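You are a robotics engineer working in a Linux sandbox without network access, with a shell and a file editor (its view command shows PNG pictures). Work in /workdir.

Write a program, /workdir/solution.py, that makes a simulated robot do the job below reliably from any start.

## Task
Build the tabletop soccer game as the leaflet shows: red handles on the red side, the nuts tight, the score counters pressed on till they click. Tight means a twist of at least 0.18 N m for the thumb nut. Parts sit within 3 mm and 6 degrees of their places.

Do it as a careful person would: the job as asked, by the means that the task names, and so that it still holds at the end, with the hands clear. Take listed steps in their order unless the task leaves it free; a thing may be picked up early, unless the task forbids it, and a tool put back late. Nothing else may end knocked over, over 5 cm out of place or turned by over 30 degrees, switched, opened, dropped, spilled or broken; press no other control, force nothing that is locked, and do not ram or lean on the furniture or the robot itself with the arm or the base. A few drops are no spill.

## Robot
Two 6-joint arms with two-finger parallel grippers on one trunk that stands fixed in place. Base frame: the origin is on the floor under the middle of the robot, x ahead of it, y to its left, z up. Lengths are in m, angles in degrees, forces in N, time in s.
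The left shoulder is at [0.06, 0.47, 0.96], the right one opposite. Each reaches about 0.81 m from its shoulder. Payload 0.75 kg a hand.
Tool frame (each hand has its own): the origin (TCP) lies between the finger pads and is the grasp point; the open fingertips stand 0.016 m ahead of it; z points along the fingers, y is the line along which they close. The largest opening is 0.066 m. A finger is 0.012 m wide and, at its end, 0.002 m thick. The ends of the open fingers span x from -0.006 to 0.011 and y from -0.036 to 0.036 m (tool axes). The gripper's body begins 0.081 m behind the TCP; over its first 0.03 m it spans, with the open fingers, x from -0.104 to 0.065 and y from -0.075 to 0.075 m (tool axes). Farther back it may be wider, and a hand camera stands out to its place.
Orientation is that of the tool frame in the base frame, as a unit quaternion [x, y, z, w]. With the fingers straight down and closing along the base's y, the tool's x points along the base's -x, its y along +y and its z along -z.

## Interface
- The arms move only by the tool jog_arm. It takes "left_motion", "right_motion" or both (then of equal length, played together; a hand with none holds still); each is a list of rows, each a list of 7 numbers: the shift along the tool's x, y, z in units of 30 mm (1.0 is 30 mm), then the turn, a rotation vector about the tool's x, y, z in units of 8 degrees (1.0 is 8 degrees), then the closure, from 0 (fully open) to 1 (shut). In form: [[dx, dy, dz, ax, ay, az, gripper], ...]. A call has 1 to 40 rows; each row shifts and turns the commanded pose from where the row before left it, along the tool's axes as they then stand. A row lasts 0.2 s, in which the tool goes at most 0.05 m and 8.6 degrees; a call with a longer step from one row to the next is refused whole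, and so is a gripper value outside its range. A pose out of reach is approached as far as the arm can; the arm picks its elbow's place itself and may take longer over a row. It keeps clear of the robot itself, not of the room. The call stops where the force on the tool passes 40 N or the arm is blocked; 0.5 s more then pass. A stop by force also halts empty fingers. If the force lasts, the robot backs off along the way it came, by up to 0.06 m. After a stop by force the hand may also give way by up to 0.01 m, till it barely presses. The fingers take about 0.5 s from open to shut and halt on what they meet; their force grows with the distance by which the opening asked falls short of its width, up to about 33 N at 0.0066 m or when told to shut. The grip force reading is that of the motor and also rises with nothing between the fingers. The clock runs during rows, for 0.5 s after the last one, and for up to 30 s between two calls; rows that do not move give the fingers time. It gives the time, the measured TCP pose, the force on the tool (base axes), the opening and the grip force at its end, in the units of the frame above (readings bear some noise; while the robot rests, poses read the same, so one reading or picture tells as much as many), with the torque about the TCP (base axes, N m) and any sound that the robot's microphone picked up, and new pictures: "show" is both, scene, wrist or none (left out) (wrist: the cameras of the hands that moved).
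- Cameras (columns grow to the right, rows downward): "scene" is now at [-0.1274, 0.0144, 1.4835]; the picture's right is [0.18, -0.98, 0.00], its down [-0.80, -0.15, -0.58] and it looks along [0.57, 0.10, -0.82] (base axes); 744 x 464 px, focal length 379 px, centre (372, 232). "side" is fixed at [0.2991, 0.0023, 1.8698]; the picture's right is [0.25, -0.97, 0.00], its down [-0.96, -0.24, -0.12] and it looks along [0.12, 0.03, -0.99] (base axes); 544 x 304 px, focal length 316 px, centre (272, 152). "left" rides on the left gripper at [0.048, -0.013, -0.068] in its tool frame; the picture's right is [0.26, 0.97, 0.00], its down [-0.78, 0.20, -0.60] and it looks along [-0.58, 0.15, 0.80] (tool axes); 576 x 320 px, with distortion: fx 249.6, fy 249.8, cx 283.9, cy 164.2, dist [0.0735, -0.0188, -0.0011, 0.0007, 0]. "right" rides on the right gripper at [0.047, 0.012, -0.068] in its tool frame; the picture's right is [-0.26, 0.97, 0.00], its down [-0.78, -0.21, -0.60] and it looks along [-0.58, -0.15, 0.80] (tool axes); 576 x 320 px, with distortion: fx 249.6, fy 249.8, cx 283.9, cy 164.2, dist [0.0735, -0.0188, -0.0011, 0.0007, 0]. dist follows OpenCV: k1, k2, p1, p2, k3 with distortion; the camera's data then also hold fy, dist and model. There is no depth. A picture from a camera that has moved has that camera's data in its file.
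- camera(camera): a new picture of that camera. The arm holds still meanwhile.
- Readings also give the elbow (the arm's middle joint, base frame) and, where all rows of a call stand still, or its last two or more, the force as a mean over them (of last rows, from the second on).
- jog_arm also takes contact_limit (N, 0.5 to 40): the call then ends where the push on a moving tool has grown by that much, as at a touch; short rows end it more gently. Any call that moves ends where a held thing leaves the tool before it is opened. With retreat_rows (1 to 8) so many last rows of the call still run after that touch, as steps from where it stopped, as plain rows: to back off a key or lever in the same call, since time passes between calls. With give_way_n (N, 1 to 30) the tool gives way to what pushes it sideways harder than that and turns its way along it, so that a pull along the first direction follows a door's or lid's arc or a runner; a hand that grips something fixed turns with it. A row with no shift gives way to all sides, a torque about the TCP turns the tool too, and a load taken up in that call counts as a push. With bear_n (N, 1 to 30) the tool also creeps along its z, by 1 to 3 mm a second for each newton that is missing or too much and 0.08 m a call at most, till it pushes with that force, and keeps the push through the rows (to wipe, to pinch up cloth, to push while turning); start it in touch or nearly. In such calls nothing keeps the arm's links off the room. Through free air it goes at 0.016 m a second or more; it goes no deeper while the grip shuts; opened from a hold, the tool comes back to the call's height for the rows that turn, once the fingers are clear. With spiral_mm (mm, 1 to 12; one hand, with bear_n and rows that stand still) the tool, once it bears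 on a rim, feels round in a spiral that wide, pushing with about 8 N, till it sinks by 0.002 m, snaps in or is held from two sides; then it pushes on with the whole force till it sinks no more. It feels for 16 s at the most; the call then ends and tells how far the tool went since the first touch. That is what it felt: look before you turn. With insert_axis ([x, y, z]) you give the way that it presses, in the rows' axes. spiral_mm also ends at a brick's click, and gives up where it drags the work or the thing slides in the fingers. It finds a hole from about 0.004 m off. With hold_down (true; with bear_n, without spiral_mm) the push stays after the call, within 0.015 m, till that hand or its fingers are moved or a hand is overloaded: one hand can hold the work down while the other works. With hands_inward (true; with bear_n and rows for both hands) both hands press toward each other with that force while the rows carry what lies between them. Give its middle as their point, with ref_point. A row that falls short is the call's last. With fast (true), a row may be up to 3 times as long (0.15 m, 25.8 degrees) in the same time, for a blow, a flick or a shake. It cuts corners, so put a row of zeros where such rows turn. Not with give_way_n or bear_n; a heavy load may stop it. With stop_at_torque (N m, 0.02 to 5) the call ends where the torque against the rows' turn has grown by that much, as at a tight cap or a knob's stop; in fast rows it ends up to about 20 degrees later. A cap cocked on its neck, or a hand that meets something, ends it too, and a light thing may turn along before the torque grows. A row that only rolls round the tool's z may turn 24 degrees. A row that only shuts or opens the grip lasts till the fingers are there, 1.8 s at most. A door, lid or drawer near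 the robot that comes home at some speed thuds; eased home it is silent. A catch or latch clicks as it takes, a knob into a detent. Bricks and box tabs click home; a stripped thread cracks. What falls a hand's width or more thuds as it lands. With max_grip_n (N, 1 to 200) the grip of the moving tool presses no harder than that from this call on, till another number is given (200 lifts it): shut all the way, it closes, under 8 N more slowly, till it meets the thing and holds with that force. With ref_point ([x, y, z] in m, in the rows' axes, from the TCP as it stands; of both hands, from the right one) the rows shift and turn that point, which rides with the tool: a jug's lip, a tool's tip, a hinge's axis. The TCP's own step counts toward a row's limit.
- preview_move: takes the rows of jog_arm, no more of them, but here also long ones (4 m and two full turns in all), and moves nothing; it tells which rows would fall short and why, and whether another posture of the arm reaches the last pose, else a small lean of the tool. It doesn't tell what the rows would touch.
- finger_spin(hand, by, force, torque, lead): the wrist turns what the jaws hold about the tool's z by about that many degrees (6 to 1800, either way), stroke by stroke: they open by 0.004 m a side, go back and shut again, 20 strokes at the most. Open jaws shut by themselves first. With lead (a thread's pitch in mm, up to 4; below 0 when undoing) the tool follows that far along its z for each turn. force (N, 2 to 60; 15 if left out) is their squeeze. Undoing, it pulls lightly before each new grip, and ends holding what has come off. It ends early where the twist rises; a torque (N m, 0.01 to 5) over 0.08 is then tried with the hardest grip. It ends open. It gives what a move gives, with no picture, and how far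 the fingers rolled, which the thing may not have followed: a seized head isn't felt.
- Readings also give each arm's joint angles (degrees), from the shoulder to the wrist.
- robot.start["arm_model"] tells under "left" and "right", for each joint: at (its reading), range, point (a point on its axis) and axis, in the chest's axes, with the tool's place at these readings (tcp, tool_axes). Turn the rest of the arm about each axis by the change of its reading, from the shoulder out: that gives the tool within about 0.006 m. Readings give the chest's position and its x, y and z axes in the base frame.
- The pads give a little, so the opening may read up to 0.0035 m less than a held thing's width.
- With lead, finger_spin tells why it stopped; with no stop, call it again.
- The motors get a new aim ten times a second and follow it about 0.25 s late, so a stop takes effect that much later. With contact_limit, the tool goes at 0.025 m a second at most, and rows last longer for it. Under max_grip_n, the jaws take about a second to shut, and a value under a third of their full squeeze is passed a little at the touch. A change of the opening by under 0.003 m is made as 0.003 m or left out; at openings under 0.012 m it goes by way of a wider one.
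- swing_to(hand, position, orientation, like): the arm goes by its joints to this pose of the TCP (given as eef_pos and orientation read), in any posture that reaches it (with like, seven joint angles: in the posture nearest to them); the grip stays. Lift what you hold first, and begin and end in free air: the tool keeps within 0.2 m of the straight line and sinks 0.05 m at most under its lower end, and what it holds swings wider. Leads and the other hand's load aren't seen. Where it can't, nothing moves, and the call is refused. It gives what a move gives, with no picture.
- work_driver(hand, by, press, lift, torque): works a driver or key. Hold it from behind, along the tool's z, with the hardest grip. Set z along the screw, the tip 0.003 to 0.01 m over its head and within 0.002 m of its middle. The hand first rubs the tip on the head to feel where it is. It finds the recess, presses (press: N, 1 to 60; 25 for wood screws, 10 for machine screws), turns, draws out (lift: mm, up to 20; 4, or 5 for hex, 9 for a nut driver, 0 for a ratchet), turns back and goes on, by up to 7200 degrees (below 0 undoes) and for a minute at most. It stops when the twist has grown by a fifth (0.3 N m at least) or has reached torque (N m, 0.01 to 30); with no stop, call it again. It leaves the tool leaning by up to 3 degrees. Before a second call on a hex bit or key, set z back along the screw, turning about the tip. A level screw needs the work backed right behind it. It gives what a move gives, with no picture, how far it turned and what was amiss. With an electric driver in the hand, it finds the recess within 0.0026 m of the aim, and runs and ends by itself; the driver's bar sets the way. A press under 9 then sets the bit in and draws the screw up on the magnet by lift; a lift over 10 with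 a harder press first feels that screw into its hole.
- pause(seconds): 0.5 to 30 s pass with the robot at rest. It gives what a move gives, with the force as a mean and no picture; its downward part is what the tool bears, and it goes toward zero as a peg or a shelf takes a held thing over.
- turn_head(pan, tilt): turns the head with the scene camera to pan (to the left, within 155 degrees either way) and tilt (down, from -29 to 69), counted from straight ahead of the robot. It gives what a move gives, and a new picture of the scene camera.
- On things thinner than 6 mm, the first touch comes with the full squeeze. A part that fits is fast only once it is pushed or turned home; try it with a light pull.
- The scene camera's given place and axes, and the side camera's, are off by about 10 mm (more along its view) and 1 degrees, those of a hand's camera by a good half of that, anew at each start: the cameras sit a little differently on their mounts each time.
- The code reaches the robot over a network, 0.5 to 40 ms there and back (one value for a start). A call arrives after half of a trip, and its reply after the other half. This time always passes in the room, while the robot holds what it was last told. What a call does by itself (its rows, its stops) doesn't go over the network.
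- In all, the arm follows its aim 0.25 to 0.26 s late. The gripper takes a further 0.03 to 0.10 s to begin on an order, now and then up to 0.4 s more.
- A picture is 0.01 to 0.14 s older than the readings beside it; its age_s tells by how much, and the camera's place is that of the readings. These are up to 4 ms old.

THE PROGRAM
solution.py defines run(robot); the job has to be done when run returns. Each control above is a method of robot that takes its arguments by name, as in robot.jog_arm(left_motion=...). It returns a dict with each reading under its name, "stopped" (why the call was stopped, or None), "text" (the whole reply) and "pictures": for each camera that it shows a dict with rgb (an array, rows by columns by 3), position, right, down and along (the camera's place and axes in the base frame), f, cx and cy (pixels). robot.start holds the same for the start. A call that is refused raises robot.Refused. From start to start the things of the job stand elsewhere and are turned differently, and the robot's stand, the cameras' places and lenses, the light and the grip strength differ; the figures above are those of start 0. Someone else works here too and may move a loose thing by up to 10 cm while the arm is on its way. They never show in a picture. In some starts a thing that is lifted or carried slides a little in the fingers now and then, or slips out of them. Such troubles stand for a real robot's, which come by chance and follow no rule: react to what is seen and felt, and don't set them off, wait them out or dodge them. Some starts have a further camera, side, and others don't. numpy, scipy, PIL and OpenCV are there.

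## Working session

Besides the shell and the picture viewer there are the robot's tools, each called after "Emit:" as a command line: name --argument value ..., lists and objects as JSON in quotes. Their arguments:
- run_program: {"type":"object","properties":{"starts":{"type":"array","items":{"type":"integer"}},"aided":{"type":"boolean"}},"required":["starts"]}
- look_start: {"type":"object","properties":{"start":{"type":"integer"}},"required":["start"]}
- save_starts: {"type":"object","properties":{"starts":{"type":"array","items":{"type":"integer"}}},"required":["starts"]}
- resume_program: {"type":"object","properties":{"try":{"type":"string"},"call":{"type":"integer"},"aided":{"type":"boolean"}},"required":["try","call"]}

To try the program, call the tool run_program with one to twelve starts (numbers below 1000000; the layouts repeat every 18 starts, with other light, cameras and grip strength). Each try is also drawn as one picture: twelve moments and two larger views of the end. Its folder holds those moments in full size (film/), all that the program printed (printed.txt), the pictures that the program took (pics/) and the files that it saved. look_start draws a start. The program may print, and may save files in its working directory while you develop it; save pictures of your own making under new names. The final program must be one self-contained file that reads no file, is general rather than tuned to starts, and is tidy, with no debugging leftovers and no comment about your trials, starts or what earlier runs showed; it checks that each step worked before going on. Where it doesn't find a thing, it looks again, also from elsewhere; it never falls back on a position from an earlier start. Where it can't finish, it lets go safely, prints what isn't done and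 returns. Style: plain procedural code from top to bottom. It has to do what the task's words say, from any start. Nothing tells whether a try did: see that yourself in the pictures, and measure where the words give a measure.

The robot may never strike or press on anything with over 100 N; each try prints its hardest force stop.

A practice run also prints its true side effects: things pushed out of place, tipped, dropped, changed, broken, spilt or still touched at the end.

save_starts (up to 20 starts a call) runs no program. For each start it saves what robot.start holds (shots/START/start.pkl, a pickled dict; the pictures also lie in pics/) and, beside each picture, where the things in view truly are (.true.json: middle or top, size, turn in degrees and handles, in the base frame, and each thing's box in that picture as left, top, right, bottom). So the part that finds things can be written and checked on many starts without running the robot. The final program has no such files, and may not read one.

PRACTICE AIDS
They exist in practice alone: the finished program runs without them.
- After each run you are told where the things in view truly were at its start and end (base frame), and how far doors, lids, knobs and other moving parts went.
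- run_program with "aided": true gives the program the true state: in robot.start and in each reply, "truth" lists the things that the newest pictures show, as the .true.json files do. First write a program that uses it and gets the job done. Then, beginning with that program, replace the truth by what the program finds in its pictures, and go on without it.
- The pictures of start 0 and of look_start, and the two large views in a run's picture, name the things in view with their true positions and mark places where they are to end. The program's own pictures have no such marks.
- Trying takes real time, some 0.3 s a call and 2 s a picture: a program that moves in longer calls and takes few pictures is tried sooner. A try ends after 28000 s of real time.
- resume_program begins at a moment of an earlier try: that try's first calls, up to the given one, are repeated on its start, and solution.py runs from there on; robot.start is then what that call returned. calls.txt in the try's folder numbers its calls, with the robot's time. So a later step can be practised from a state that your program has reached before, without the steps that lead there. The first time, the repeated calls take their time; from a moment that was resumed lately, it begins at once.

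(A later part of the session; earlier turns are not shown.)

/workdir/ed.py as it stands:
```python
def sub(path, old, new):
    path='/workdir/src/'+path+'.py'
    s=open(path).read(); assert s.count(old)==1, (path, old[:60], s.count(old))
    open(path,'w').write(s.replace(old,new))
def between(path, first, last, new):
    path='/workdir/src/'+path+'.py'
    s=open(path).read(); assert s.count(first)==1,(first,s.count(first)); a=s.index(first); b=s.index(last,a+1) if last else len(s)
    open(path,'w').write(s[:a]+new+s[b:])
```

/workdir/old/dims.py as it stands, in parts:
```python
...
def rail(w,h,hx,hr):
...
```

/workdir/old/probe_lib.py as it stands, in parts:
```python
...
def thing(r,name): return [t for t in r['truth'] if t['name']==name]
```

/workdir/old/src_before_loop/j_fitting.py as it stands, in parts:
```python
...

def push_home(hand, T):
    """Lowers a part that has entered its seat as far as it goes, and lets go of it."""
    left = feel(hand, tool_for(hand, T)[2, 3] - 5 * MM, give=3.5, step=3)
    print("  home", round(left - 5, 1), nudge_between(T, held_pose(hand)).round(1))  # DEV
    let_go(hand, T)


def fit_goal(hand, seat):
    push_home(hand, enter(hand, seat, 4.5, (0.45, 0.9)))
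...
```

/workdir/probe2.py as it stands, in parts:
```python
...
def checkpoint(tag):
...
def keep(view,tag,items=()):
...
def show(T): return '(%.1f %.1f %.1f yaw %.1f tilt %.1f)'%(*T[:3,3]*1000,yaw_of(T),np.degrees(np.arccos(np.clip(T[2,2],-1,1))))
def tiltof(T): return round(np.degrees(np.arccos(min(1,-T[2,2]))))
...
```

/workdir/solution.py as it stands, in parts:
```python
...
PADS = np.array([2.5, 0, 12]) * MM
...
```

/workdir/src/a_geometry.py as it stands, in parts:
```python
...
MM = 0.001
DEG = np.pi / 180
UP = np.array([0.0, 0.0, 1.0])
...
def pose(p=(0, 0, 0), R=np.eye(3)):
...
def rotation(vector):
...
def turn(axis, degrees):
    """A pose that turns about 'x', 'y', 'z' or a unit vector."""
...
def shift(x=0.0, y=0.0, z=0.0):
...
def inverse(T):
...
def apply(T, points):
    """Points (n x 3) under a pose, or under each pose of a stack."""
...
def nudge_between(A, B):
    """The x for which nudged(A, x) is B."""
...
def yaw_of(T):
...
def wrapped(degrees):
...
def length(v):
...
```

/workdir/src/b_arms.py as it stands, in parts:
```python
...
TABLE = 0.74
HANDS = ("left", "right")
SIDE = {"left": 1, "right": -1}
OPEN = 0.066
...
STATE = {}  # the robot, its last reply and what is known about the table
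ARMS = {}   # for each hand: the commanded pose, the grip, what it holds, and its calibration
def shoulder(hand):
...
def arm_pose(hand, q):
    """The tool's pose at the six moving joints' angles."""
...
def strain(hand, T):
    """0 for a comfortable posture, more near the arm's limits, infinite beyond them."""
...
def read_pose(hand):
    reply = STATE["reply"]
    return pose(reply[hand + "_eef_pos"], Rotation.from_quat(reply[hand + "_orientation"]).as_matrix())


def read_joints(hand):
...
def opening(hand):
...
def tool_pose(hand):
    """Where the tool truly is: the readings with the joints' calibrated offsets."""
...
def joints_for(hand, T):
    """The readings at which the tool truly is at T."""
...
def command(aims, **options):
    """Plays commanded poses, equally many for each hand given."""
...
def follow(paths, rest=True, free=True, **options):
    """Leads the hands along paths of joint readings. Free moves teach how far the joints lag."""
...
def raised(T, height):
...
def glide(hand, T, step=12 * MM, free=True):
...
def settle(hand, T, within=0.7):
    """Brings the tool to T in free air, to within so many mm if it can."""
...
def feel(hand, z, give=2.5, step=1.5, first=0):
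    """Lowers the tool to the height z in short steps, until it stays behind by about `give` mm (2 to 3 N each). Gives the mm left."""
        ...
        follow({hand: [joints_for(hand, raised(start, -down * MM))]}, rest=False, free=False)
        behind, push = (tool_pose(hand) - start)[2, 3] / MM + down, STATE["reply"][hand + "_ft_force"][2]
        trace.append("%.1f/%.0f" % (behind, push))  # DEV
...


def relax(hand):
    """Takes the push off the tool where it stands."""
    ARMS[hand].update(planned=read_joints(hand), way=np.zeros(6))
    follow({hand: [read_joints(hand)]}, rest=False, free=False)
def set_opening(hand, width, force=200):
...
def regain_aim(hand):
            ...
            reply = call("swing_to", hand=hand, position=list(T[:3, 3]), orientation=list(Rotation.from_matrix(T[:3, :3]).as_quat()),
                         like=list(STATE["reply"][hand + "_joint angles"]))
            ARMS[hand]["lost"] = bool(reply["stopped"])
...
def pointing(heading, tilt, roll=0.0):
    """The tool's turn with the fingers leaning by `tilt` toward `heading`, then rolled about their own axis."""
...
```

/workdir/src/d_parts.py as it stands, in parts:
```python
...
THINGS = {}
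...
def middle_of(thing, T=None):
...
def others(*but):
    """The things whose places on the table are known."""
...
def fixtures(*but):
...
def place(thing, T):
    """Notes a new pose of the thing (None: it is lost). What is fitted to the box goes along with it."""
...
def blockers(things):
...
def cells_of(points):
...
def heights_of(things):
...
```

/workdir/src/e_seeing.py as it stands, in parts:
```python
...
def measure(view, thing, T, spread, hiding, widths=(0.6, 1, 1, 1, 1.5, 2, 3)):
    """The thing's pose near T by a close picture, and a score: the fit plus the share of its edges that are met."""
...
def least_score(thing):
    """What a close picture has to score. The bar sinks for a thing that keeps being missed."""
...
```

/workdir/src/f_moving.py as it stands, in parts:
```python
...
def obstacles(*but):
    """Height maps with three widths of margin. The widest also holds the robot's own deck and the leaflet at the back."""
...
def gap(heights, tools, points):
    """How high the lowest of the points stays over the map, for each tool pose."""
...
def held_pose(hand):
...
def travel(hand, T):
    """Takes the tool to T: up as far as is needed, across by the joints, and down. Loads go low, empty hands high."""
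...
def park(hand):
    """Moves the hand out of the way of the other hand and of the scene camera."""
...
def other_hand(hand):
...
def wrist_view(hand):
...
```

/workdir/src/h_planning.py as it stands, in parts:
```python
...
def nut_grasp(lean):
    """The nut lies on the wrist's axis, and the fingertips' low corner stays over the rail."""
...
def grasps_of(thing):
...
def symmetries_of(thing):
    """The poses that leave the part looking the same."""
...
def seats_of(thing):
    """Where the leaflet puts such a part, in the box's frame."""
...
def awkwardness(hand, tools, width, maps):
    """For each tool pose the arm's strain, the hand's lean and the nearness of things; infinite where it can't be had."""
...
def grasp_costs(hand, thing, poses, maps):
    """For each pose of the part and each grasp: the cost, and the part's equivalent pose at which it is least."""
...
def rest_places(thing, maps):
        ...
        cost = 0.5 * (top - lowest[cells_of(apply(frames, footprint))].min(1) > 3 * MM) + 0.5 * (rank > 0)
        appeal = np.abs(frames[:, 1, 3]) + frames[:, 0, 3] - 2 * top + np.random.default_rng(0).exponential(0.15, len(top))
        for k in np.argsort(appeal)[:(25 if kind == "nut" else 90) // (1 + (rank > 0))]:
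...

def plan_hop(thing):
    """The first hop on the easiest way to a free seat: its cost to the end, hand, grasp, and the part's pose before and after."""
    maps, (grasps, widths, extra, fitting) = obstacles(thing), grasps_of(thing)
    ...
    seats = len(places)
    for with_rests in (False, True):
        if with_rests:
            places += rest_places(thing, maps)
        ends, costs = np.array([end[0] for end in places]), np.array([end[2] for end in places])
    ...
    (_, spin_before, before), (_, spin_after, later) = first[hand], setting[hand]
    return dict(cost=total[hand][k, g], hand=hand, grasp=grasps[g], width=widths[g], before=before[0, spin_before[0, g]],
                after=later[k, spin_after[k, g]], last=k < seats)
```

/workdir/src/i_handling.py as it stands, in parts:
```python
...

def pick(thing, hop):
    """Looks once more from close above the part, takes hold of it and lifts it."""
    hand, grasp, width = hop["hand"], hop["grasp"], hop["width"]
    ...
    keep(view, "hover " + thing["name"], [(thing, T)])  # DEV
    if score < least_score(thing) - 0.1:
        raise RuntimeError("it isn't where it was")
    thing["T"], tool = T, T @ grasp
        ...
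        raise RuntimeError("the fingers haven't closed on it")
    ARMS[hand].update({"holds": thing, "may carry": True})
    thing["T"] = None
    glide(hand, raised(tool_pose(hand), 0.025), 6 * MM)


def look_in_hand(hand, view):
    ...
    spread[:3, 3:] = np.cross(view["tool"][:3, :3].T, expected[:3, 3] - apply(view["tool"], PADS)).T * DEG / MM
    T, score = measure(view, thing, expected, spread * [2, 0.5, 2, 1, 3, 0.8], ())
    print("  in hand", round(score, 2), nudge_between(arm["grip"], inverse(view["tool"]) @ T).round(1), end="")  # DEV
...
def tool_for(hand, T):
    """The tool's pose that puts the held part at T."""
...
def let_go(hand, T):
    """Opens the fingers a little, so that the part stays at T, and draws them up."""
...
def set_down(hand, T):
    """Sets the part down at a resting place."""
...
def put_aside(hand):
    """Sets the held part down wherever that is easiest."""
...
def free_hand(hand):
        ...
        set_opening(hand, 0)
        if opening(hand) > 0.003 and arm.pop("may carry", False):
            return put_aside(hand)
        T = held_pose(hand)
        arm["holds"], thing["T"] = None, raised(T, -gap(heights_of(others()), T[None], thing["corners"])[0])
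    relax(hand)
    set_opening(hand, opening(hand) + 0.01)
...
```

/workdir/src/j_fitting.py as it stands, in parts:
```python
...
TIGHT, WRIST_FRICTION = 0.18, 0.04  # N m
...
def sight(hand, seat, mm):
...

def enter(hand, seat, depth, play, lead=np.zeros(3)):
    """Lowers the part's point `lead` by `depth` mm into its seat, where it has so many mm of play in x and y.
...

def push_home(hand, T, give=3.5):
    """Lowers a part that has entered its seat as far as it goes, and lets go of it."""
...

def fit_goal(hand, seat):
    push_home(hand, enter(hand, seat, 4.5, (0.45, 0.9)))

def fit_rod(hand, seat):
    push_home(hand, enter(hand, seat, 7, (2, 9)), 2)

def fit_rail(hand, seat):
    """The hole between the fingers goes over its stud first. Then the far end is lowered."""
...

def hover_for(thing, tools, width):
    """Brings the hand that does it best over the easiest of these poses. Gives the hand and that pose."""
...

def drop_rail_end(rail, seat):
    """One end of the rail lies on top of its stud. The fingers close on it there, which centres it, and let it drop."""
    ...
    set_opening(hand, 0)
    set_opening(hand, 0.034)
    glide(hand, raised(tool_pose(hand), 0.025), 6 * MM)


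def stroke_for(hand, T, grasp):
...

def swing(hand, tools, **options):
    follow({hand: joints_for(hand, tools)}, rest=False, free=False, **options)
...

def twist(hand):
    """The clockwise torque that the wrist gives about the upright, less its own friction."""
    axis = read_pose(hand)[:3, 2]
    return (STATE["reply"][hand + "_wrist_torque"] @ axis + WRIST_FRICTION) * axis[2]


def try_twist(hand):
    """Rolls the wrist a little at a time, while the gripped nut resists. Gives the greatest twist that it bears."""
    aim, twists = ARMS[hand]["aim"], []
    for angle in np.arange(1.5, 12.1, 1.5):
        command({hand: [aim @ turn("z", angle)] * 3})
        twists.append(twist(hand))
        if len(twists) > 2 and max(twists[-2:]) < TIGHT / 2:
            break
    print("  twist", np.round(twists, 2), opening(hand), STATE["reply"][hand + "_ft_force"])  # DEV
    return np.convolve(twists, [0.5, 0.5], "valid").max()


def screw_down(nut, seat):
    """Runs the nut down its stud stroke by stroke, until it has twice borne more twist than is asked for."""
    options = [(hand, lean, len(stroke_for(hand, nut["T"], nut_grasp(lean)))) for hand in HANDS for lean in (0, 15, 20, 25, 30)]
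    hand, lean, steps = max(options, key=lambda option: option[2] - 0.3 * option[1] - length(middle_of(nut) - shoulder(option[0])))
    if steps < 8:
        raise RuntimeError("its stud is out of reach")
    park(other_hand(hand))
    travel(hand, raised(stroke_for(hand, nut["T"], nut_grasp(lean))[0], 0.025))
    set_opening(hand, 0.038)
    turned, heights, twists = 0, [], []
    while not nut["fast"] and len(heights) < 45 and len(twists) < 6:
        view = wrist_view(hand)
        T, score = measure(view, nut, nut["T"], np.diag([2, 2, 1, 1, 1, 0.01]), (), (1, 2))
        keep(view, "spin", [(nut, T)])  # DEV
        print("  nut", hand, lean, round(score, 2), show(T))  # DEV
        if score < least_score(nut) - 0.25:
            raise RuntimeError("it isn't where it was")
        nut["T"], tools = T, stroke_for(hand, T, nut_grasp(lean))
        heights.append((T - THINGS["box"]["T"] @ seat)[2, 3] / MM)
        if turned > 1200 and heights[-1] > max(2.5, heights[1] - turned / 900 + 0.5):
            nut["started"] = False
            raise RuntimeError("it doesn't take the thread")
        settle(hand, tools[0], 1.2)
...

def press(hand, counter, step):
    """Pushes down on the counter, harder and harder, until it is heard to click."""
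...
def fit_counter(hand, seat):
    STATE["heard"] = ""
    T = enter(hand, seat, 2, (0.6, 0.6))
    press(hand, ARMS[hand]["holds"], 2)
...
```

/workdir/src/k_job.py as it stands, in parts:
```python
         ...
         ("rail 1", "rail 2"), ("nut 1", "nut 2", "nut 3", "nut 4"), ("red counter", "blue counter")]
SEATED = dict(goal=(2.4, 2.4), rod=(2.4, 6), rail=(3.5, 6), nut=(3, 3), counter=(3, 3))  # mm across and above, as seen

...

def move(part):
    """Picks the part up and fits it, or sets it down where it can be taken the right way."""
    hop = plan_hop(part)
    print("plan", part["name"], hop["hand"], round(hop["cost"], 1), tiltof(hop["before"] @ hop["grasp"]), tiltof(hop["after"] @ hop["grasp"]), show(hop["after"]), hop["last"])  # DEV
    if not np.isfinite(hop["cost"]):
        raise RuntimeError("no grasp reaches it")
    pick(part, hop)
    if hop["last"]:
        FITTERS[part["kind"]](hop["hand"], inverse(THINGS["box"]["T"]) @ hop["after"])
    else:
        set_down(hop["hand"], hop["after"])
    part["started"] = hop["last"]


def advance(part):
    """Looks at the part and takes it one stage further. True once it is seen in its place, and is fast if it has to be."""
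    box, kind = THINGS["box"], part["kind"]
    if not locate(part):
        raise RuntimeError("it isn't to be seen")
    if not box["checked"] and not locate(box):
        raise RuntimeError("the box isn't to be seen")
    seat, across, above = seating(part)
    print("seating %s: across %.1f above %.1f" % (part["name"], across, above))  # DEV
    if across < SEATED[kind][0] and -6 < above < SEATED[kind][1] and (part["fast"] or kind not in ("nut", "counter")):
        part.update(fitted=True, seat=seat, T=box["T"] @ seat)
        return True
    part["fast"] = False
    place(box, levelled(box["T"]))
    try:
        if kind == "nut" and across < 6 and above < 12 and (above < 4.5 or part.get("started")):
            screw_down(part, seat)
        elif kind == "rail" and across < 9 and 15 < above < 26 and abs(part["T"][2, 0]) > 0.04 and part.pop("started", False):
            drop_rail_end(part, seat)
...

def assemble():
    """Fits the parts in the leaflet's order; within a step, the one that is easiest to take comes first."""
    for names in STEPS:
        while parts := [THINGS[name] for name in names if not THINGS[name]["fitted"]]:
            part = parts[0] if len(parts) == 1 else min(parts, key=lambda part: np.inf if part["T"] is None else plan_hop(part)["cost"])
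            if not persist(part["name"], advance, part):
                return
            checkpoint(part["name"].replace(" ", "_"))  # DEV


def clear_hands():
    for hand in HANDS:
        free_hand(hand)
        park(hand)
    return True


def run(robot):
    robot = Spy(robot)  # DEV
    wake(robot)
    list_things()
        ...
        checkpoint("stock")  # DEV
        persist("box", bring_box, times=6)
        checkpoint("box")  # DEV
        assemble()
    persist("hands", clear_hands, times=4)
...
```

```bash
cd /workdir && python - <<'EOF'
from ed import *
# ---- planning
sub('h_planning','def plan_hop(thing):','def plan_hop(thing, with_rests=(False, True)):')
sub('h_planning','''    for with_rests in (False, True):
        if with_rests:
''','''    for resting_too in with_rests:
        if resting_too:
''')
sub('h_planning','np.random.default_rng(0).exponential','np.random.default_rng(len(STATE["letdowns"])).exponential')
sub('h_planning','''    return dict(cost=total[hand][k, g], hand=hand,''','''    return dict(cost=total[hand][k, g], taking=first[hand][0][0, g], hand=hand,''')
# ---- handling
sub('i_handling','''def pick(thing, hop):
    """Looks once more from close above the part, takes hold of it and lifts it."""''','''def take_hold(thing, hop):
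    """Looks once more from close above the part, and shuts the fingers on it."""''')
sub('i_handling','''    if score < least_score(thing) - 0.1:
''','''    if score < least_score(thing) - 0.1 * (length(nudge_between(hop["before"], T)[3:]) < 8):
''')
sub('i_handling','''    ARMS[hand].update({"holds": thing, "may carry": True})
    thing["T"] = None
    glide(hand, raised(tool_pose(hand), 0.025), 6 * MM)
''','''    ARMS[hand].update({"holds": thing, "may carry": False})
    thing["T"] = None


def lift(hand):
    glide(hand, raised(tool_pose(hand), 0.025), 6 * MM)


def hover_for(thing, tools, width):
    """Brings the hand that does it best over the easiest of these poses. Gives the hand and that pose."""
    maps = obstacles(thing)
    costs = {hand: awkwardness(hand, tools, width, maps) for hand in HANDS}
    hand = min(HANDS, key=lambda hand: costs[hand].min())
    if not np.isfinite(costs[hand].min()):
        raise RuntimeError("no hand reaches it")
    park(other_hand(hand))
    travel(hand, raised(tools[costs[hand].argmin()], 0.025))
    return hand, tools[costs[hand].argmin()]


def best_slide(thing):
    """The short shift over its support after which the part is easiest to take, and what taking it costs then."""
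    maps, low = obstacles(thing), apply(thing["T"], thing["corners"])[:, 2].min()
    slides = apply(turn("z", np.arange(0, 360, 30)), [0.03, 0, 0])
    ends = pose(slides) @ thing["T"]
    taking = np.min([grasp_costs(hand, thing, raised(ends, 2 * MM), maps)[0].min(1) for hand in HANDS], 0).clip(0, 20)
    tracks = (apply(thing["T"], thing["corners"]) + np.linspace(0.4, 1, 4)[:, None, None, None] * slides[:, None])
    blocked = (maps[0][cells_of(tracks)] > low + 6 * MM).mean((0, 2))
    off_table = tracks[..., 0].min((0, 2)) < STATE["front"] + 0.01
    reach = np.min([length((middle_of(thing, ends) - shoulder(hand))[:, :2]) for hand in HANDS], 0)
    k = np.argmin(taking + 40 * blocked + 100 * off_table + 100 * np.maximum(reach, 0.66))
    return slides[k], taking[k]


def slide_part(thing, slide):
    """Sets the shut fingertips lightly on top of a part that they can't get round, and draws it along."""
    marks = apply(thing["T"], thing["model"]["p"])
    top = marks[marks[:, 2] > marks[:, 2].max() - 3 * MM].mean(0)
    heading, tilt, roll = (g.ravel() for g in np.meshgrid(range(0, 360, 15), range(0, 61, 5), range(0, 360, 90)))
    hand, tool = hover_for(thing, pose(top) @ pointing(heading, tilt, roll) @ shift(-2.5 * MM, 0, -16 * MM), 0)
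    set_opening(hand, 0.008)
    settle(hand, raised(tool, 8 * MM), 1)
    feel(hand, tool[2, 3] - 8 * MM, give=1.5)
    glide(hand, pose(slide - 1.5 * MM * UP) @ tool_pose(hand), 4 * MM, free=False)
    thing.update(T=pose(slide) @ thing["T"], checked=False)
    lift(hand)
''')
sub('i_handling','spread * [2, 0.5, 2, 1, 3, 0.8], ())','spread * [2, 0.5, 2, 1, 3, 0.8], blockers(fixtures()))')
sub('i_handling','''        if opening(hand) > 0.003 and arm.pop("may carry", False):
            return put_aside(hand)
''','''        if opening(hand) > 0.003 and arm["may carry"]:
            arm["may carry"] = False
            return put_aside(hand)
''')
sub('i_handling','''        T = held_pose(hand)
        arm["holds"], thing["T"] = None, raised(T, -gap(heights_of(others()), T[None], thing["corners"])[0])
''','''        T = held_pose(hand)
        arm["holds"], thing["T"] = None, raised(T, -max(gap(heights_of(others()), T[None], thing["corners"])[0], 0))
''')
# ---- fitting
between('j_fitting','def enter(hand','def push_home','''def enter(hand, seat, depth, play, lead=np.zeros(3), sounding=False):
    """Lowers the part's point `lead` by `depth` mm into its seat, where it has so many mm of play along and across the box.
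    Where it stands up on the rim, it is tried again beside the spots that failed. Gives the pose of the seat.
    A picture may be some mm off along its line of sight; with `sounding`, a first touch on the rim shows by how much."""
    T, entry, axes = line_up(hand, seat), ENTRY[ARMS[hand]["holds"]["kind"]], THINGS["box"]["T"][:3, :3]
    ray = (tool_pose(hand) @ ARMS[hand]["mount"] - T)[:3, 3] @ axes
    spots = np.mgrid[-4:4.1:0.25, -4:4.1:0.25, :1].reshape(3, -1).T
    spot = 3.5 * sounding * np.cross(UP, ray) / length(ray[:2])
    landings, bias, stray = [], np.zeros(3), np.zeros(3)
    for _ in range(20):
        leeway = 3 * (sounding and not landings)
        rim = tool_for(hand, pose(axes @ (spot + bias - stray) * MM) @ raised(T, entry))
        settle(hand, raised(rim, (3 + leeway) * MM), 0.8)
        feel(hand, rim[2, 3] - (depth + 2.5 + leeway) * MM, first=4)
        stray[:2] += 0.3 * ((apply(held_pose(hand), lead) - apply(T, lead)) @ axes / MM - spot - bias)[:2]
        T = sight(hand, seat, 1)
        landings.append((apply(held_pose(hand), lead) - apply(raised(T, entry), lead)) @ axes / MM)
        bias = sounding * ray / ray[2] * max(landed[2] for landed in landings)
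        landed = landings[-1] - bias
        print("  try", spot[:2].round(1), "landed", landed.round(1), "bias", bias.round(1), nudge_between(T, held_pose(hand))[3:].round(1))  # DEV
        if -landed[2] > depth - 1.5 * (not sounding and length(landed[:2] / play) < 0.7):
            return T
        hope = np.exp(-length(spots) / 0.6)
        for landed in landings - bias:
            hope *= 1 - 0.85 * np.exp(-0.5 * np.square((spots - landed)[:, :2] / play).sum(1))
        spot = spots[cv2.GaussianBlur(hope.reshape(33, 33), (0, 0), 2.5).argmax()]
        relax(hand)
        glide(hand, raised(tool_pose(hand), 3 * MM))
    raise RuntimeError("it doesn't go in")


''')
between('j_fitting','def push_home','def fit_goal','''def push_home(hand, T):
    """Lowers a part that has entered its seat as far as it goes, and lets go of it."""
    left = feel(hand, tool_for(hand, T)[2, 3] - 5 * MM, give=3.5, step=3)
    print("  home", round(left - 5, 1), nudge_between(T, held_pose(hand)).round(1))  # DEV
    let_go(hand, T)


''')
between('j_fitting','def fit_rod','def fit_rail','''def centre_rod(hand, seat):
    """Slides and turns the gripped rod in its slots till its players stand in the middle, and lets go of it."""
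    for _ in range(5):
        T = sight(hand, seat, 1.5)
        miss = nudge_between(raised(T, 1.5 * MM), held_pose(hand))
        print("  centre", miss.round(1))  # DEV
        if length(miss[:2]) < 1.2 and miss[2] < 2.5 and length(miss[3:]) < 6:
            break
        glide(hand, tool_for(hand, raised(T, 1.5 * MM)), 4 * MM, free=False)
    let_go(hand, T)


def fit_rod(hand, seat):
    enter(hand, seat, 7, (2, 9))
    centre_rod(hand, seat)


''')
between('j_fitting','def hover_for','def drop_rail_end','')
sub('j_fitting','''    set_opening(hand, 0.034)
    glide(hand, raised(tool_pose(hand), 0.025), 6 * MM)
''','''    set_opening(hand, 0.034)
    rail.update(T=box["T"] @ seat, checked=False)
    lift(hand)
''')
between('j_fitting','def swing(hand','def press(hand','''def twist(hand):
    """The clockwise torque that the wrist gives, less its own friction."""
    return -STATE["reply"][hand + "_wrist_torque"] @ read_pose(hand)[:3, 2] - WRIST_FRICTION


def give_stroke(hand, tools):
    """Turns the gripped nut, bearing lightly on it, until the twist rises. The first steps are short, and go on
    while the nut resists. Gives the twist that it has borne twice in those steps."""
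    relax(hand)
    path = joints_for(hand, raised(tools, -1.2 * MM)) - joints_for(hand, tools[0]) + read_joints(hand)
    twists, borne = [], 0.0
    for k in range(1, min(9, len(path))):
        follow({hand: path[k:k + 1]}, rest=False, free=False)
        twists.append(twist(hand))
        borne = sorted([0.0] + twists)[-2]
        if borne > 1.5 * TIGHT or (k > 2 and max(twists[-3:]) < TIGHT / 2):
            break
    for q in path[len(twists) + 2:][::-4][::-1] if borne < TIGHT else ():
        follow({hand: [q]}, rest=False, free=False)
        twists.append(twist(hand))
        if twists[-1] - min(twists[-3:]) > 0.1 or length((arm_pose(hand, q) - read_pose(hand))[:2, 3]) > 4.5 * MM:
            break
    print("    stroke", len(tools), "borne %.2f" % borne, *(np.array(twists) * 100).round().astype(int), "|", opening(hand), nudge_between(arm_pose(hand, ARMS[hand]["planned"]), read_pose(hand)).round(1))  # DEV
    relax(hand)
    return borne


def fit_nut(hand, seat):
    """Sets the nut on its stud, with the camera facing the box, and gives it a first turn."""
    box, nut = THINGS["box"], ARMS[hand]["holds"]
    tools = stroke_for(hand, box["T"] @ seat, inverse(ARMS[hand]["grip"]))
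    if len(tools):
        tools = tools[np.argmax(tools[:max(len(tools) - 25, 1), :3, 0] @ box["T"][:3, :3] @ seat[:3, 3]):]
        seat = seat @ turn("z", yaw_of(tools[0] @ ARMS[hand]["grip"]) - yaw_of(box["T"] @ seat))
    enter(hand, seat, 1.8, (0.6, 0.6), sounding=True)
    relax(hand)
    T = held_pose(hand)
    ARMS[hand]["holds"], nut["T"], nut["started"] = None, T, True
    tools = pose(T[:3, 3]) @ turn("z", -3.9 * np.arange(len(tools))) @ pose(-T[:3, 3]) @ tool_pose(hand)
    tools = tools[np.logical_and.accumulate(np.isfinite(strain(hand, tools)))]
    if len(tools):
        give_stroke(hand, tools)
    set_opening(hand, 0.038)
    lift(hand)


def screw_down(nut, seat):
    """Runs the nut down its stud stroke by stroke, until it has borne more twist than is asked for in two grips running."""
    options = [(hand, lean, len(stroke_for(hand, nut["T"], nut_grasp(lean)))) for hand in HANDS for lean in range(0, 31, 5)]
    hand, lean, steps = max(options, key=lambda option: min(option[2], 60) - 0.7 * option[1] - 100 * (option[2] < 14)
                            - length(middle_of(nut) - shoulder(option[0])))
    if steps < 8:
        raise RuntimeError("its stud is out of reach")
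    park(other_hand(hand))
    set_opening(hand, 0.038)
    travel(hand, raised(stroke_for(hand, nut["T"], nut_grasp(lean))[0], 0.025))
    turned, heights, twists = 0, [], [0, 0, 0]
    while not nut["fast"] and len(heights) < 45:
        view = wrist_view(hand)
        T, score = measure(view, nut, nut["T"], np.diag([2, 2, 1, 1, 1, 0.01]), (), (1, 2))
        keep(view, "spin", [(nut, T)])  # DEV
        print("  nut", hand, lean, round(score, 2), show(T))  # DEV
        nut["T"], tools = T, stroke_for(hand, T, nut_grasp(lean))
        if score < least_score(nut) - 0.25 or len(tools) < 6:
            raise RuntimeError("it isn't where it was")
        heights.append((T - THINGS["box"]["T"] @ seat)[2, 3] / MM)
        if turned > 1200 and heights[-1] > max(2.5, heights[1] - turned / 900 + 0.5):
            nut["started"] = False
            raise RuntimeError("it doesn't take the thread")
        settle(hand, tools[0], 1.2)
        set_opening(hand, 0)
        twists.append(give_stroke(hand, tools))
        nut["fast"] = min(twists[-2:]) > 1.15 * TIGHT or min(twists[-4:]) > TIGHT
        set_opening(hand, 0.038)
        reached = length(joints_for(hand, tools) - read_joints(hand)).argmin()
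        turned += 3.9 * reached
        if not nut["fast"]:
            follow({hand: joints_for(hand, tools[:reached + 1:4][::-1])}, rest=False, free=False)
    lift(hand)


''')
sub('j_fitting','T = enter(hand, seat, 2, (0.6, 0.6))','T = enter(hand, seat, 2.2, (0.6, 0.6), sounding=True)')
sub('j_fitting','''    relax(hand)
    glide(hand, raised(tool_pose(hand), 0.025), 6 * MM)
''','''    relax(hand)
    lift(hand)
''')
# ---- job
sub('k_job','rail=(3.5, 6)','rail=(3.5, 8)')
between('k_job','def move(part)','def advance','''def move(part):
    """Picks the part up and fits it, or sets it down where it can be taken the right way."""
    hop = plan_hop(part)
    print("plan", part["name"], hop["hand"], round(hop["cost"], 1), round(hop["taking"], 1), tiltof(hop["before"] @ hop["grasp"]), tiltof(hop["after"] @ hop["grasp"]), "w%d" % (hop["width"] / MM), show(hop["after"]), hop["last"])  # DEV
    if hop["taking"] > 9 and part["kind"] != "rod":
        slide, taking = best_slide(part)
        print("  slide", slide, taking)  # DEV
        if taking < hop["taking"] - 4:
            return slide_part(part, slide)
    if not np.isfinite(hop["cost"]):
        raise RuntimeError("no grasp reaches it")
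    take_hold(part, hop)
    ARMS[hop["hand"]]["may carry"] = True
    lift(hop["hand"])
    if hop["last"]:
        FITTERS[part["kind"]](hop["hand"], inverse(THINGS["box"]["T"]) @ hop["after"])
    else:
        set_down(hop["hand"], hop["after"])
    part["started"] = hop["last"]


def adjust_rod(rod):
    """The rod lies in its slots, but off the middle or with its players raised."""
    hop = plan_hop(rod, with_rests=[False])
    print("plan adjust", rod["name"], hop["hand"], round(hop["cost"], 1), tiltof(hop["before"] @ hop["grasp"]), tiltof(hop["after"] @ hop["grasp"]), show(hop["after"]))  # DEV
    if not np.isfinite(hop["cost"]):
        raise RuntimeError("no grasp reaches it")
    take_hold(rod, hop)
    centre_rod(hop["hand"], inverse(THINGS["box"]["T"]) @ hop["after"])


''')
sub('k_job','''        elif kind == "rail" and across < 9''','''        elif kind == "rod" and across < 22 and above < 8:
            adjust_rod(part)
        elif kind == "rail" and across < 9''')
between('k_job','def assemble','def clear_hands','''def assemble():
    """Fits the parts in the leaflet's order; within a step, the one that is easiest to take comes first.
    The rods are free to slide, so they are looked at once more in the end."""
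    box, home = THINGS["box"], None
    for names in STEPS + [STEPS[1] + STEPS[2]]:
        if not THINGS["rail 1"]["fitted"] and (home is None or box["T"] is None or length(middle_of(box) - home) > 0.025):
            persist("box", bring_box, times=6)
            home = middle_of(box) if box["T"] is not None else None
            checkpoint("box")  # DEV
        for name in names:
            if THINGS[name]["fitted"]:
                THINGS[name].update(fitted=False, checked=False)
        while parts := [THINGS[name] for name in names if not THINGS[name]["fitted"]]:
            part = parts[0] if len(parts) == 1 else min(parts, key=lambda part: np.inf if part["T"] is None else plan_hop(part)["cost"])
            if not persist(part["name"], advance, part):
                return
            checkpoint(part["name"].replace(" ", "_"))  # DEV


''')
sub('k_job','''        persist("box", bring_box, times=6)
        checkpoint("box")  # DEV
        assemble()''','''        assemble()''')
EOF
grep -n "pick(\|swing(\|try_twist\|raised(tool_pose(hand), 0.025)" src/*.py
```

```text
src/i_handling.py:52:    glide(hand, raised(tool_pose(hand), 0.025), 6 * MM)
```

```bash
cd /workdir && python - <<'EOF'
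from ed import *
sub('h_planning','''    return dict(cost=total[hand][k, g], taking=first[hand][0][0, g], hand=hand, grasp=grasps[g], width=widths[g], before=before[0, spin_before[0, g]],
                after=later[k, spin_after[k, g]], last=k < seats)''','''    return dict(cost=total[hand][k, g], hand=hand, grasp=grasps[g], width=widths[g], before=before[0, spin_before[0, g]],
                after=later[k, spin_after[k, g]], last=k < seats, taking=min(cost.min() for cost, _, _ in first.values()))''')
sub('h_planning','''its cost to the end, hand, grasp, and the part's pose before and after."""''','''its cost to the end, hand, grasp, and the part's pose before and after;
    also the least cost of taking the part in any way."""''')
sub('j_fitting','''    ray = (tool_pose(hand) @ ARMS[hand]["mount"] - T)[:3, 3] @ axes
''','''    ray = (tool_for(hand, T) @ ARMS[hand]["mount"] - T)[:3, 3] @ axes
''')
sub('k_job','for names in STEPS + [STEPS[1] + STEPS[2]]:','for names in STEPS + [(name,) for name in STEPS[1] + STEPS[2]]:')
sub('k_job','''        elif kind == "rod" and across < 22 and above < 8:''','''        elif kind == "rod" and (across < 22 and above < 8 or THINGS["rail 1"]["fitted"]):''')
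sub('k_job','if hop["taking"] > 9 and','if hop["taking"] > 8 and')
EOF
cat > t_fake.py <<'EOF'
# dry run of the control flow on a kinematic fake robot (no physics, vision replaced by the fake's truth)
from t_plan import *
import builtins
class Fake:
    class Refused(Exception): pass
    def __init__(s):
        s.T={h:shift(0.3,0.5*SIDE[h],1.05)@pointing(0,0) for h in HANDS}; s.open={h:OPEN for h in HANDS}; s.held={h:None for h in HANDS}; s.clock=0; s.n=0; s.tw=0.04; s.text=''; s.turned={}
        s.start=s.reply()
    def true(s,h): return s.T[h]
    def reply(s):
        r=dict(stopped=None,text=s.text,clock=s.clock); s.text=''
        for h in HANDS:
            T=s.T[h]; r.update({h+'_eef_pos':T[:3,3].copy(),h+'_orientation':Rotation.from_matrix(T[:3,:3]).as_quat(),h+'_opening':s.open[h],h+'_ft_force':[0,0,0],h+'_wrist_torque':-s.tw*T[:3,2],h+'_joint angles':[0]*7})
        return r
    def swing_to(s,**k): return s.reply()
    def jog_arm(s,**k):
        s.n+=1; s.tw=.04
        for h in HANDS:
            rows=k.get(h+'_motion')
            if rows is None: continue
            assert 1<=len(rows)<=40
            for r in rows:
                r=np.array(r); assert np.isfinite(r).all() and length(r[:3])*.03<=.05 and length(r[3:6])*8<=(24 if length(r[:5])<1e-6 else 8.6),r
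                s.T[h]=s.T[h]@pose(r[:3]*.03,rotation(r[3:6]*8*DEG))
                if s.held[h]:
                    n,G=s.held[h]; new=s.T[h]@G
                    if n.startswith('nut') or n.endswith('counter'):
                        for seat in seats_of(THINGS[n]):
                            S=TRUE['box']@seat; d=(new-S)[:3,3]; off=length(d[:2])
                            if off<.006 and d[2]<.02:
                                top=ENTRY[THINGS[n]['kind']]
                                if n.startswith('nut'):
                                    inside=off<.001 or TRUE[n][2,3]-S[2,3]<top-.001
                                    if inside and TRUE[n][2,3]-S[2,3]<top-.002:
                                        s.turned[n]=s.turned.get(n,0)-wrapped(yaw_of(new)-yaw_of(TRUE[n]))
                                        if s.turned[n]>2160: s.tw=.34
                                    low=max(.006-s.turned.get(n,0)/360000,0) if inside else top
                                    new[2,3]=S[2,3]+low if s.turned.get(n,0)>20 else max(new[2,3],S[2,3]+low)
                                    if inside and new[2,3]<S[2,3]+top-.001: new[:2,3]=S[:2,3]
                                else:
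                                    inside=off<.001 or TRUE[n][2,3]-S[2,3]<top-.001
                                    new[2,3]=max(new[2,3],S[2,3]+(0 if inside else top))
                                    if new[2,3]<S[2,3]+.001: s.text='heard: snap'
                    TRUE[n]=new
            want=(1-rows[-1][6])*OPEN
            if want<.001 and not s.held[h]:
                p=apply(s.T[h],PADS); n=min((n for n in TRUE if THINGS[n]['kind'] not in('box','tray')),key=lambda n:length(apply(TRUE[n],np.array([apply(G,PADS) for G in grasps_of(THINGS[n])[0]]))-p).min())
                G,W,_,_=grasps_of(THINGS[n]); V=(TRUE[n]@symmetries_of(THINGS[n]))[:,None]@G
                e=length(V[...,:3,3]-s.T[h][:3,3])+.02*np.abs(V[...,:3,:3]-s.T[h][:3,:3]).max((2,3))
                s.held[h]=(n,inverse(s.T[h])@TRUE[n]); s.open[h]=W[e.min(0).argmin()]-.001
            elif want>=.001:
                if s.held[h]:
                    n=s.held[h][0]; T=TRUE[n]
                    if THINGS[n]['kind']!='nut' or n not in s.turned: TRUE[n]=THINGS[n]['T'] if THINGS[n]['T'] is not None else T
                    if THINGS[n]['kind']=='rail' and abs(T[2,2])<.9: TRUE[n]=shift(*T[:2,3],TRUE[n][2,3]-.009)@turn('z',yaw_of(T))
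                s.held[h]=None; s.open[h]=want
        s.clock+=.2*len(rows)+.54
        return s.reply()
def lags(hand,q): return np.zeros((2,6))
def wrist_view(hand):
    command({hand:[ARMS[hand]['aim']]}); T=tool_pose(hand)
    return dict(ARMS[hand]['lens'],tool=T,T=T@ARMS[hand]['mount'],layers={0:None})
def keep(*a): pass
def checkpoint(tag): print('== ',tag,STATE['robot'].n,round(STATE['robot'].clock),'cpu',round(time.process_time()))
def measure(view,thing,T,*a):
    V=TRUE[thing['name']]@symmetries_of(thing) if thing['kind']!='box' else TRUE['box'][None]
    return V[np.abs(V-T).sum((1,2)).argmin()],1.8
def take_in(*a): pass
def recognise(view,thing,*a): place(thing,TRUE[thing['name']]); thing['checked']=True; return 1.8
def bring_box(): return True
i=int(sys.argv[1]); setup(i)
for n,t in THINGS.items():
    if t['T'] is None: t['T']=shift(.45+.04*len(n)%3*.01,-.15-.04*(hash(n)%3),TABLE+.008)
TRUE={n:t['T'] for n,t in THINGS.items()}
R=Fake(); STATE.update(robot=R,reply=R.start,heard='')
for h in HANDS: ARMS[h].update(trim=np.zeros((2,6)),closure=0.,holds=None,aim=R.T[h],planned=read_joints(h),way=np.zeros(6),lost=False)
if len(sys.argv)>2: slide_part(THINGS['nut 1'],best_slide(THINGS['nut 1'])[0])
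_adv=advance; moved=[]
def advance(p):
    if p['kind']=='rod' and THINGS['rail 1']['fitted'] and not moved: moved.append(1); TRUE[p['name']]=TRUE[p['name']]@shift(y=.008)
    return _adv(p)
assemble(); persist('hands',clear_hands); print([n for n,t in THINGS.items() if not t['fitted']],resource.getrusage(0).ru_maxrss//1024)
EOF
export OMP_NUM_THREADS=1 OPENBLAS_NUM_THREADS=1; (timeout 500 python t_fake.py 15 x > /tmp/f1.txt 2>&1 & timeout 500 python t_fake.py 9 > /tmp/f2.txt 2>&1; wait); grep -vE "feel|box 1.8|in hand|^look|  down|shut|hover|press " /tmp/f1.txt | cut -c1-150 | head -120;  tail -5 /tmp/f2.txt
```

```text
Traceback (most recent call last):
  File "/workdir/t_fake.py", line 82, in <module>
    assemble(); persist('hands',clear_hands); print([n for n,t in THINGS.items() if not t['fitted']],resource.getrusage(0).ru_maxrss//1024)
    ~~~~~~~~^^
  File "/workdir/src/k_job.py", line 123, in assemble
    persist("box", bring_box, times=6)
    ~~~~~~~^^^^^^^^^^^^^^^^^^^^^^^^^^^
  File "/workdir/src/k_job.py", line 18, in persist
    if step(*arguments):
       ~~~~^^^^^^^^^^^^
  File "/workdir/src/g_box.py", line 101, in bring_box
    if not locate(THINGS["box"]):
           ~~~~~~^^^^^^^^^^^^^^^
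  File "/workdir/src/f_moving.py", line 167, in locate
    if thing["T"] is not None and look_for(thing):
                                  ~~~~~~~~^^^^^^^
  File "/workdir/src/f_moving.py", line 150, in look_for
    view = look_at(sample_points(thing, thing["T"]), 0.16 + 0.5 * size + 0.4 * (within - 0.035), [thing])
  File "/workdir/src/f_moving.py", line 141, in look_at
    travel(hand, tools[cost.argmin()])
    ~~~~~~^^^^^^^^^^^^^^^^^^^^^^^^^^^^
  File "/workdir/src/f_moving.py", line 71, in travel
    follow({hand: np.vstack([joints_for(hand, line(here, A, 0.02)), across - arm["offsets"], joints_for(hand, line(B, T, 0.02))])})
    ~~~~~~^^^^^^^^^^^^^^^^^^^^^^^^^^^^^^^^^^^^^^^^^^^^^^^^^^^^^^^^^^^^^^^^^^^^^^^^^^^^^^^^^^^^^^^^^^^^^^^^^^^^^^^^^^^^^^^^^^^^^^^^^
  File "/workdir/src/b_arms.py", line 141, in follow
    command({hand: commands_for(hand, path, rest) for hand, path in paths.items()}, **options)
    ~~~~~~~^^^^^^^^^^^^^^^^^^^^^^^^^^^^^^^^^^^^^^^^^^^^^^^^^^^^^^^^^^^^^^^^^^^^^^^^^^^^^^^^^^^
  File "/workdir/src/b_arms.py", line 127, in command
    reply = call("jog_arm", **{hand + "_motion": rows[hand][first:first + 40] for hand in aims}, **options)
  File "/workdir/src/b_arms.py", line 51, in call
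    STATE["reply"] = getattr(STATE["robot"], control)(**arguments)
                     ~~~~~~~~~~~~~~~~~~~~~~~~~~~~~~~~^^^^^^^^^^^^^
  File "/workdir/t_fake.py", line 57, in jog_arm
    s.clock+=.2*len(rows)+.54
                ~~~^^^^^^
TypeError: object of type 'NoneType' has no len()
                     ~~~~~~~~~~~~~~~~~~~~~~~~~~~~~~~~^^^^^^^^^^^^^
  File "/workdir/t_fake.py", line 57, in jog_arm
    s.clock+=.2*len(rows)+.54
                ~~~^^^^^^
TypeError: object of type 'NoneType' has no len()
```

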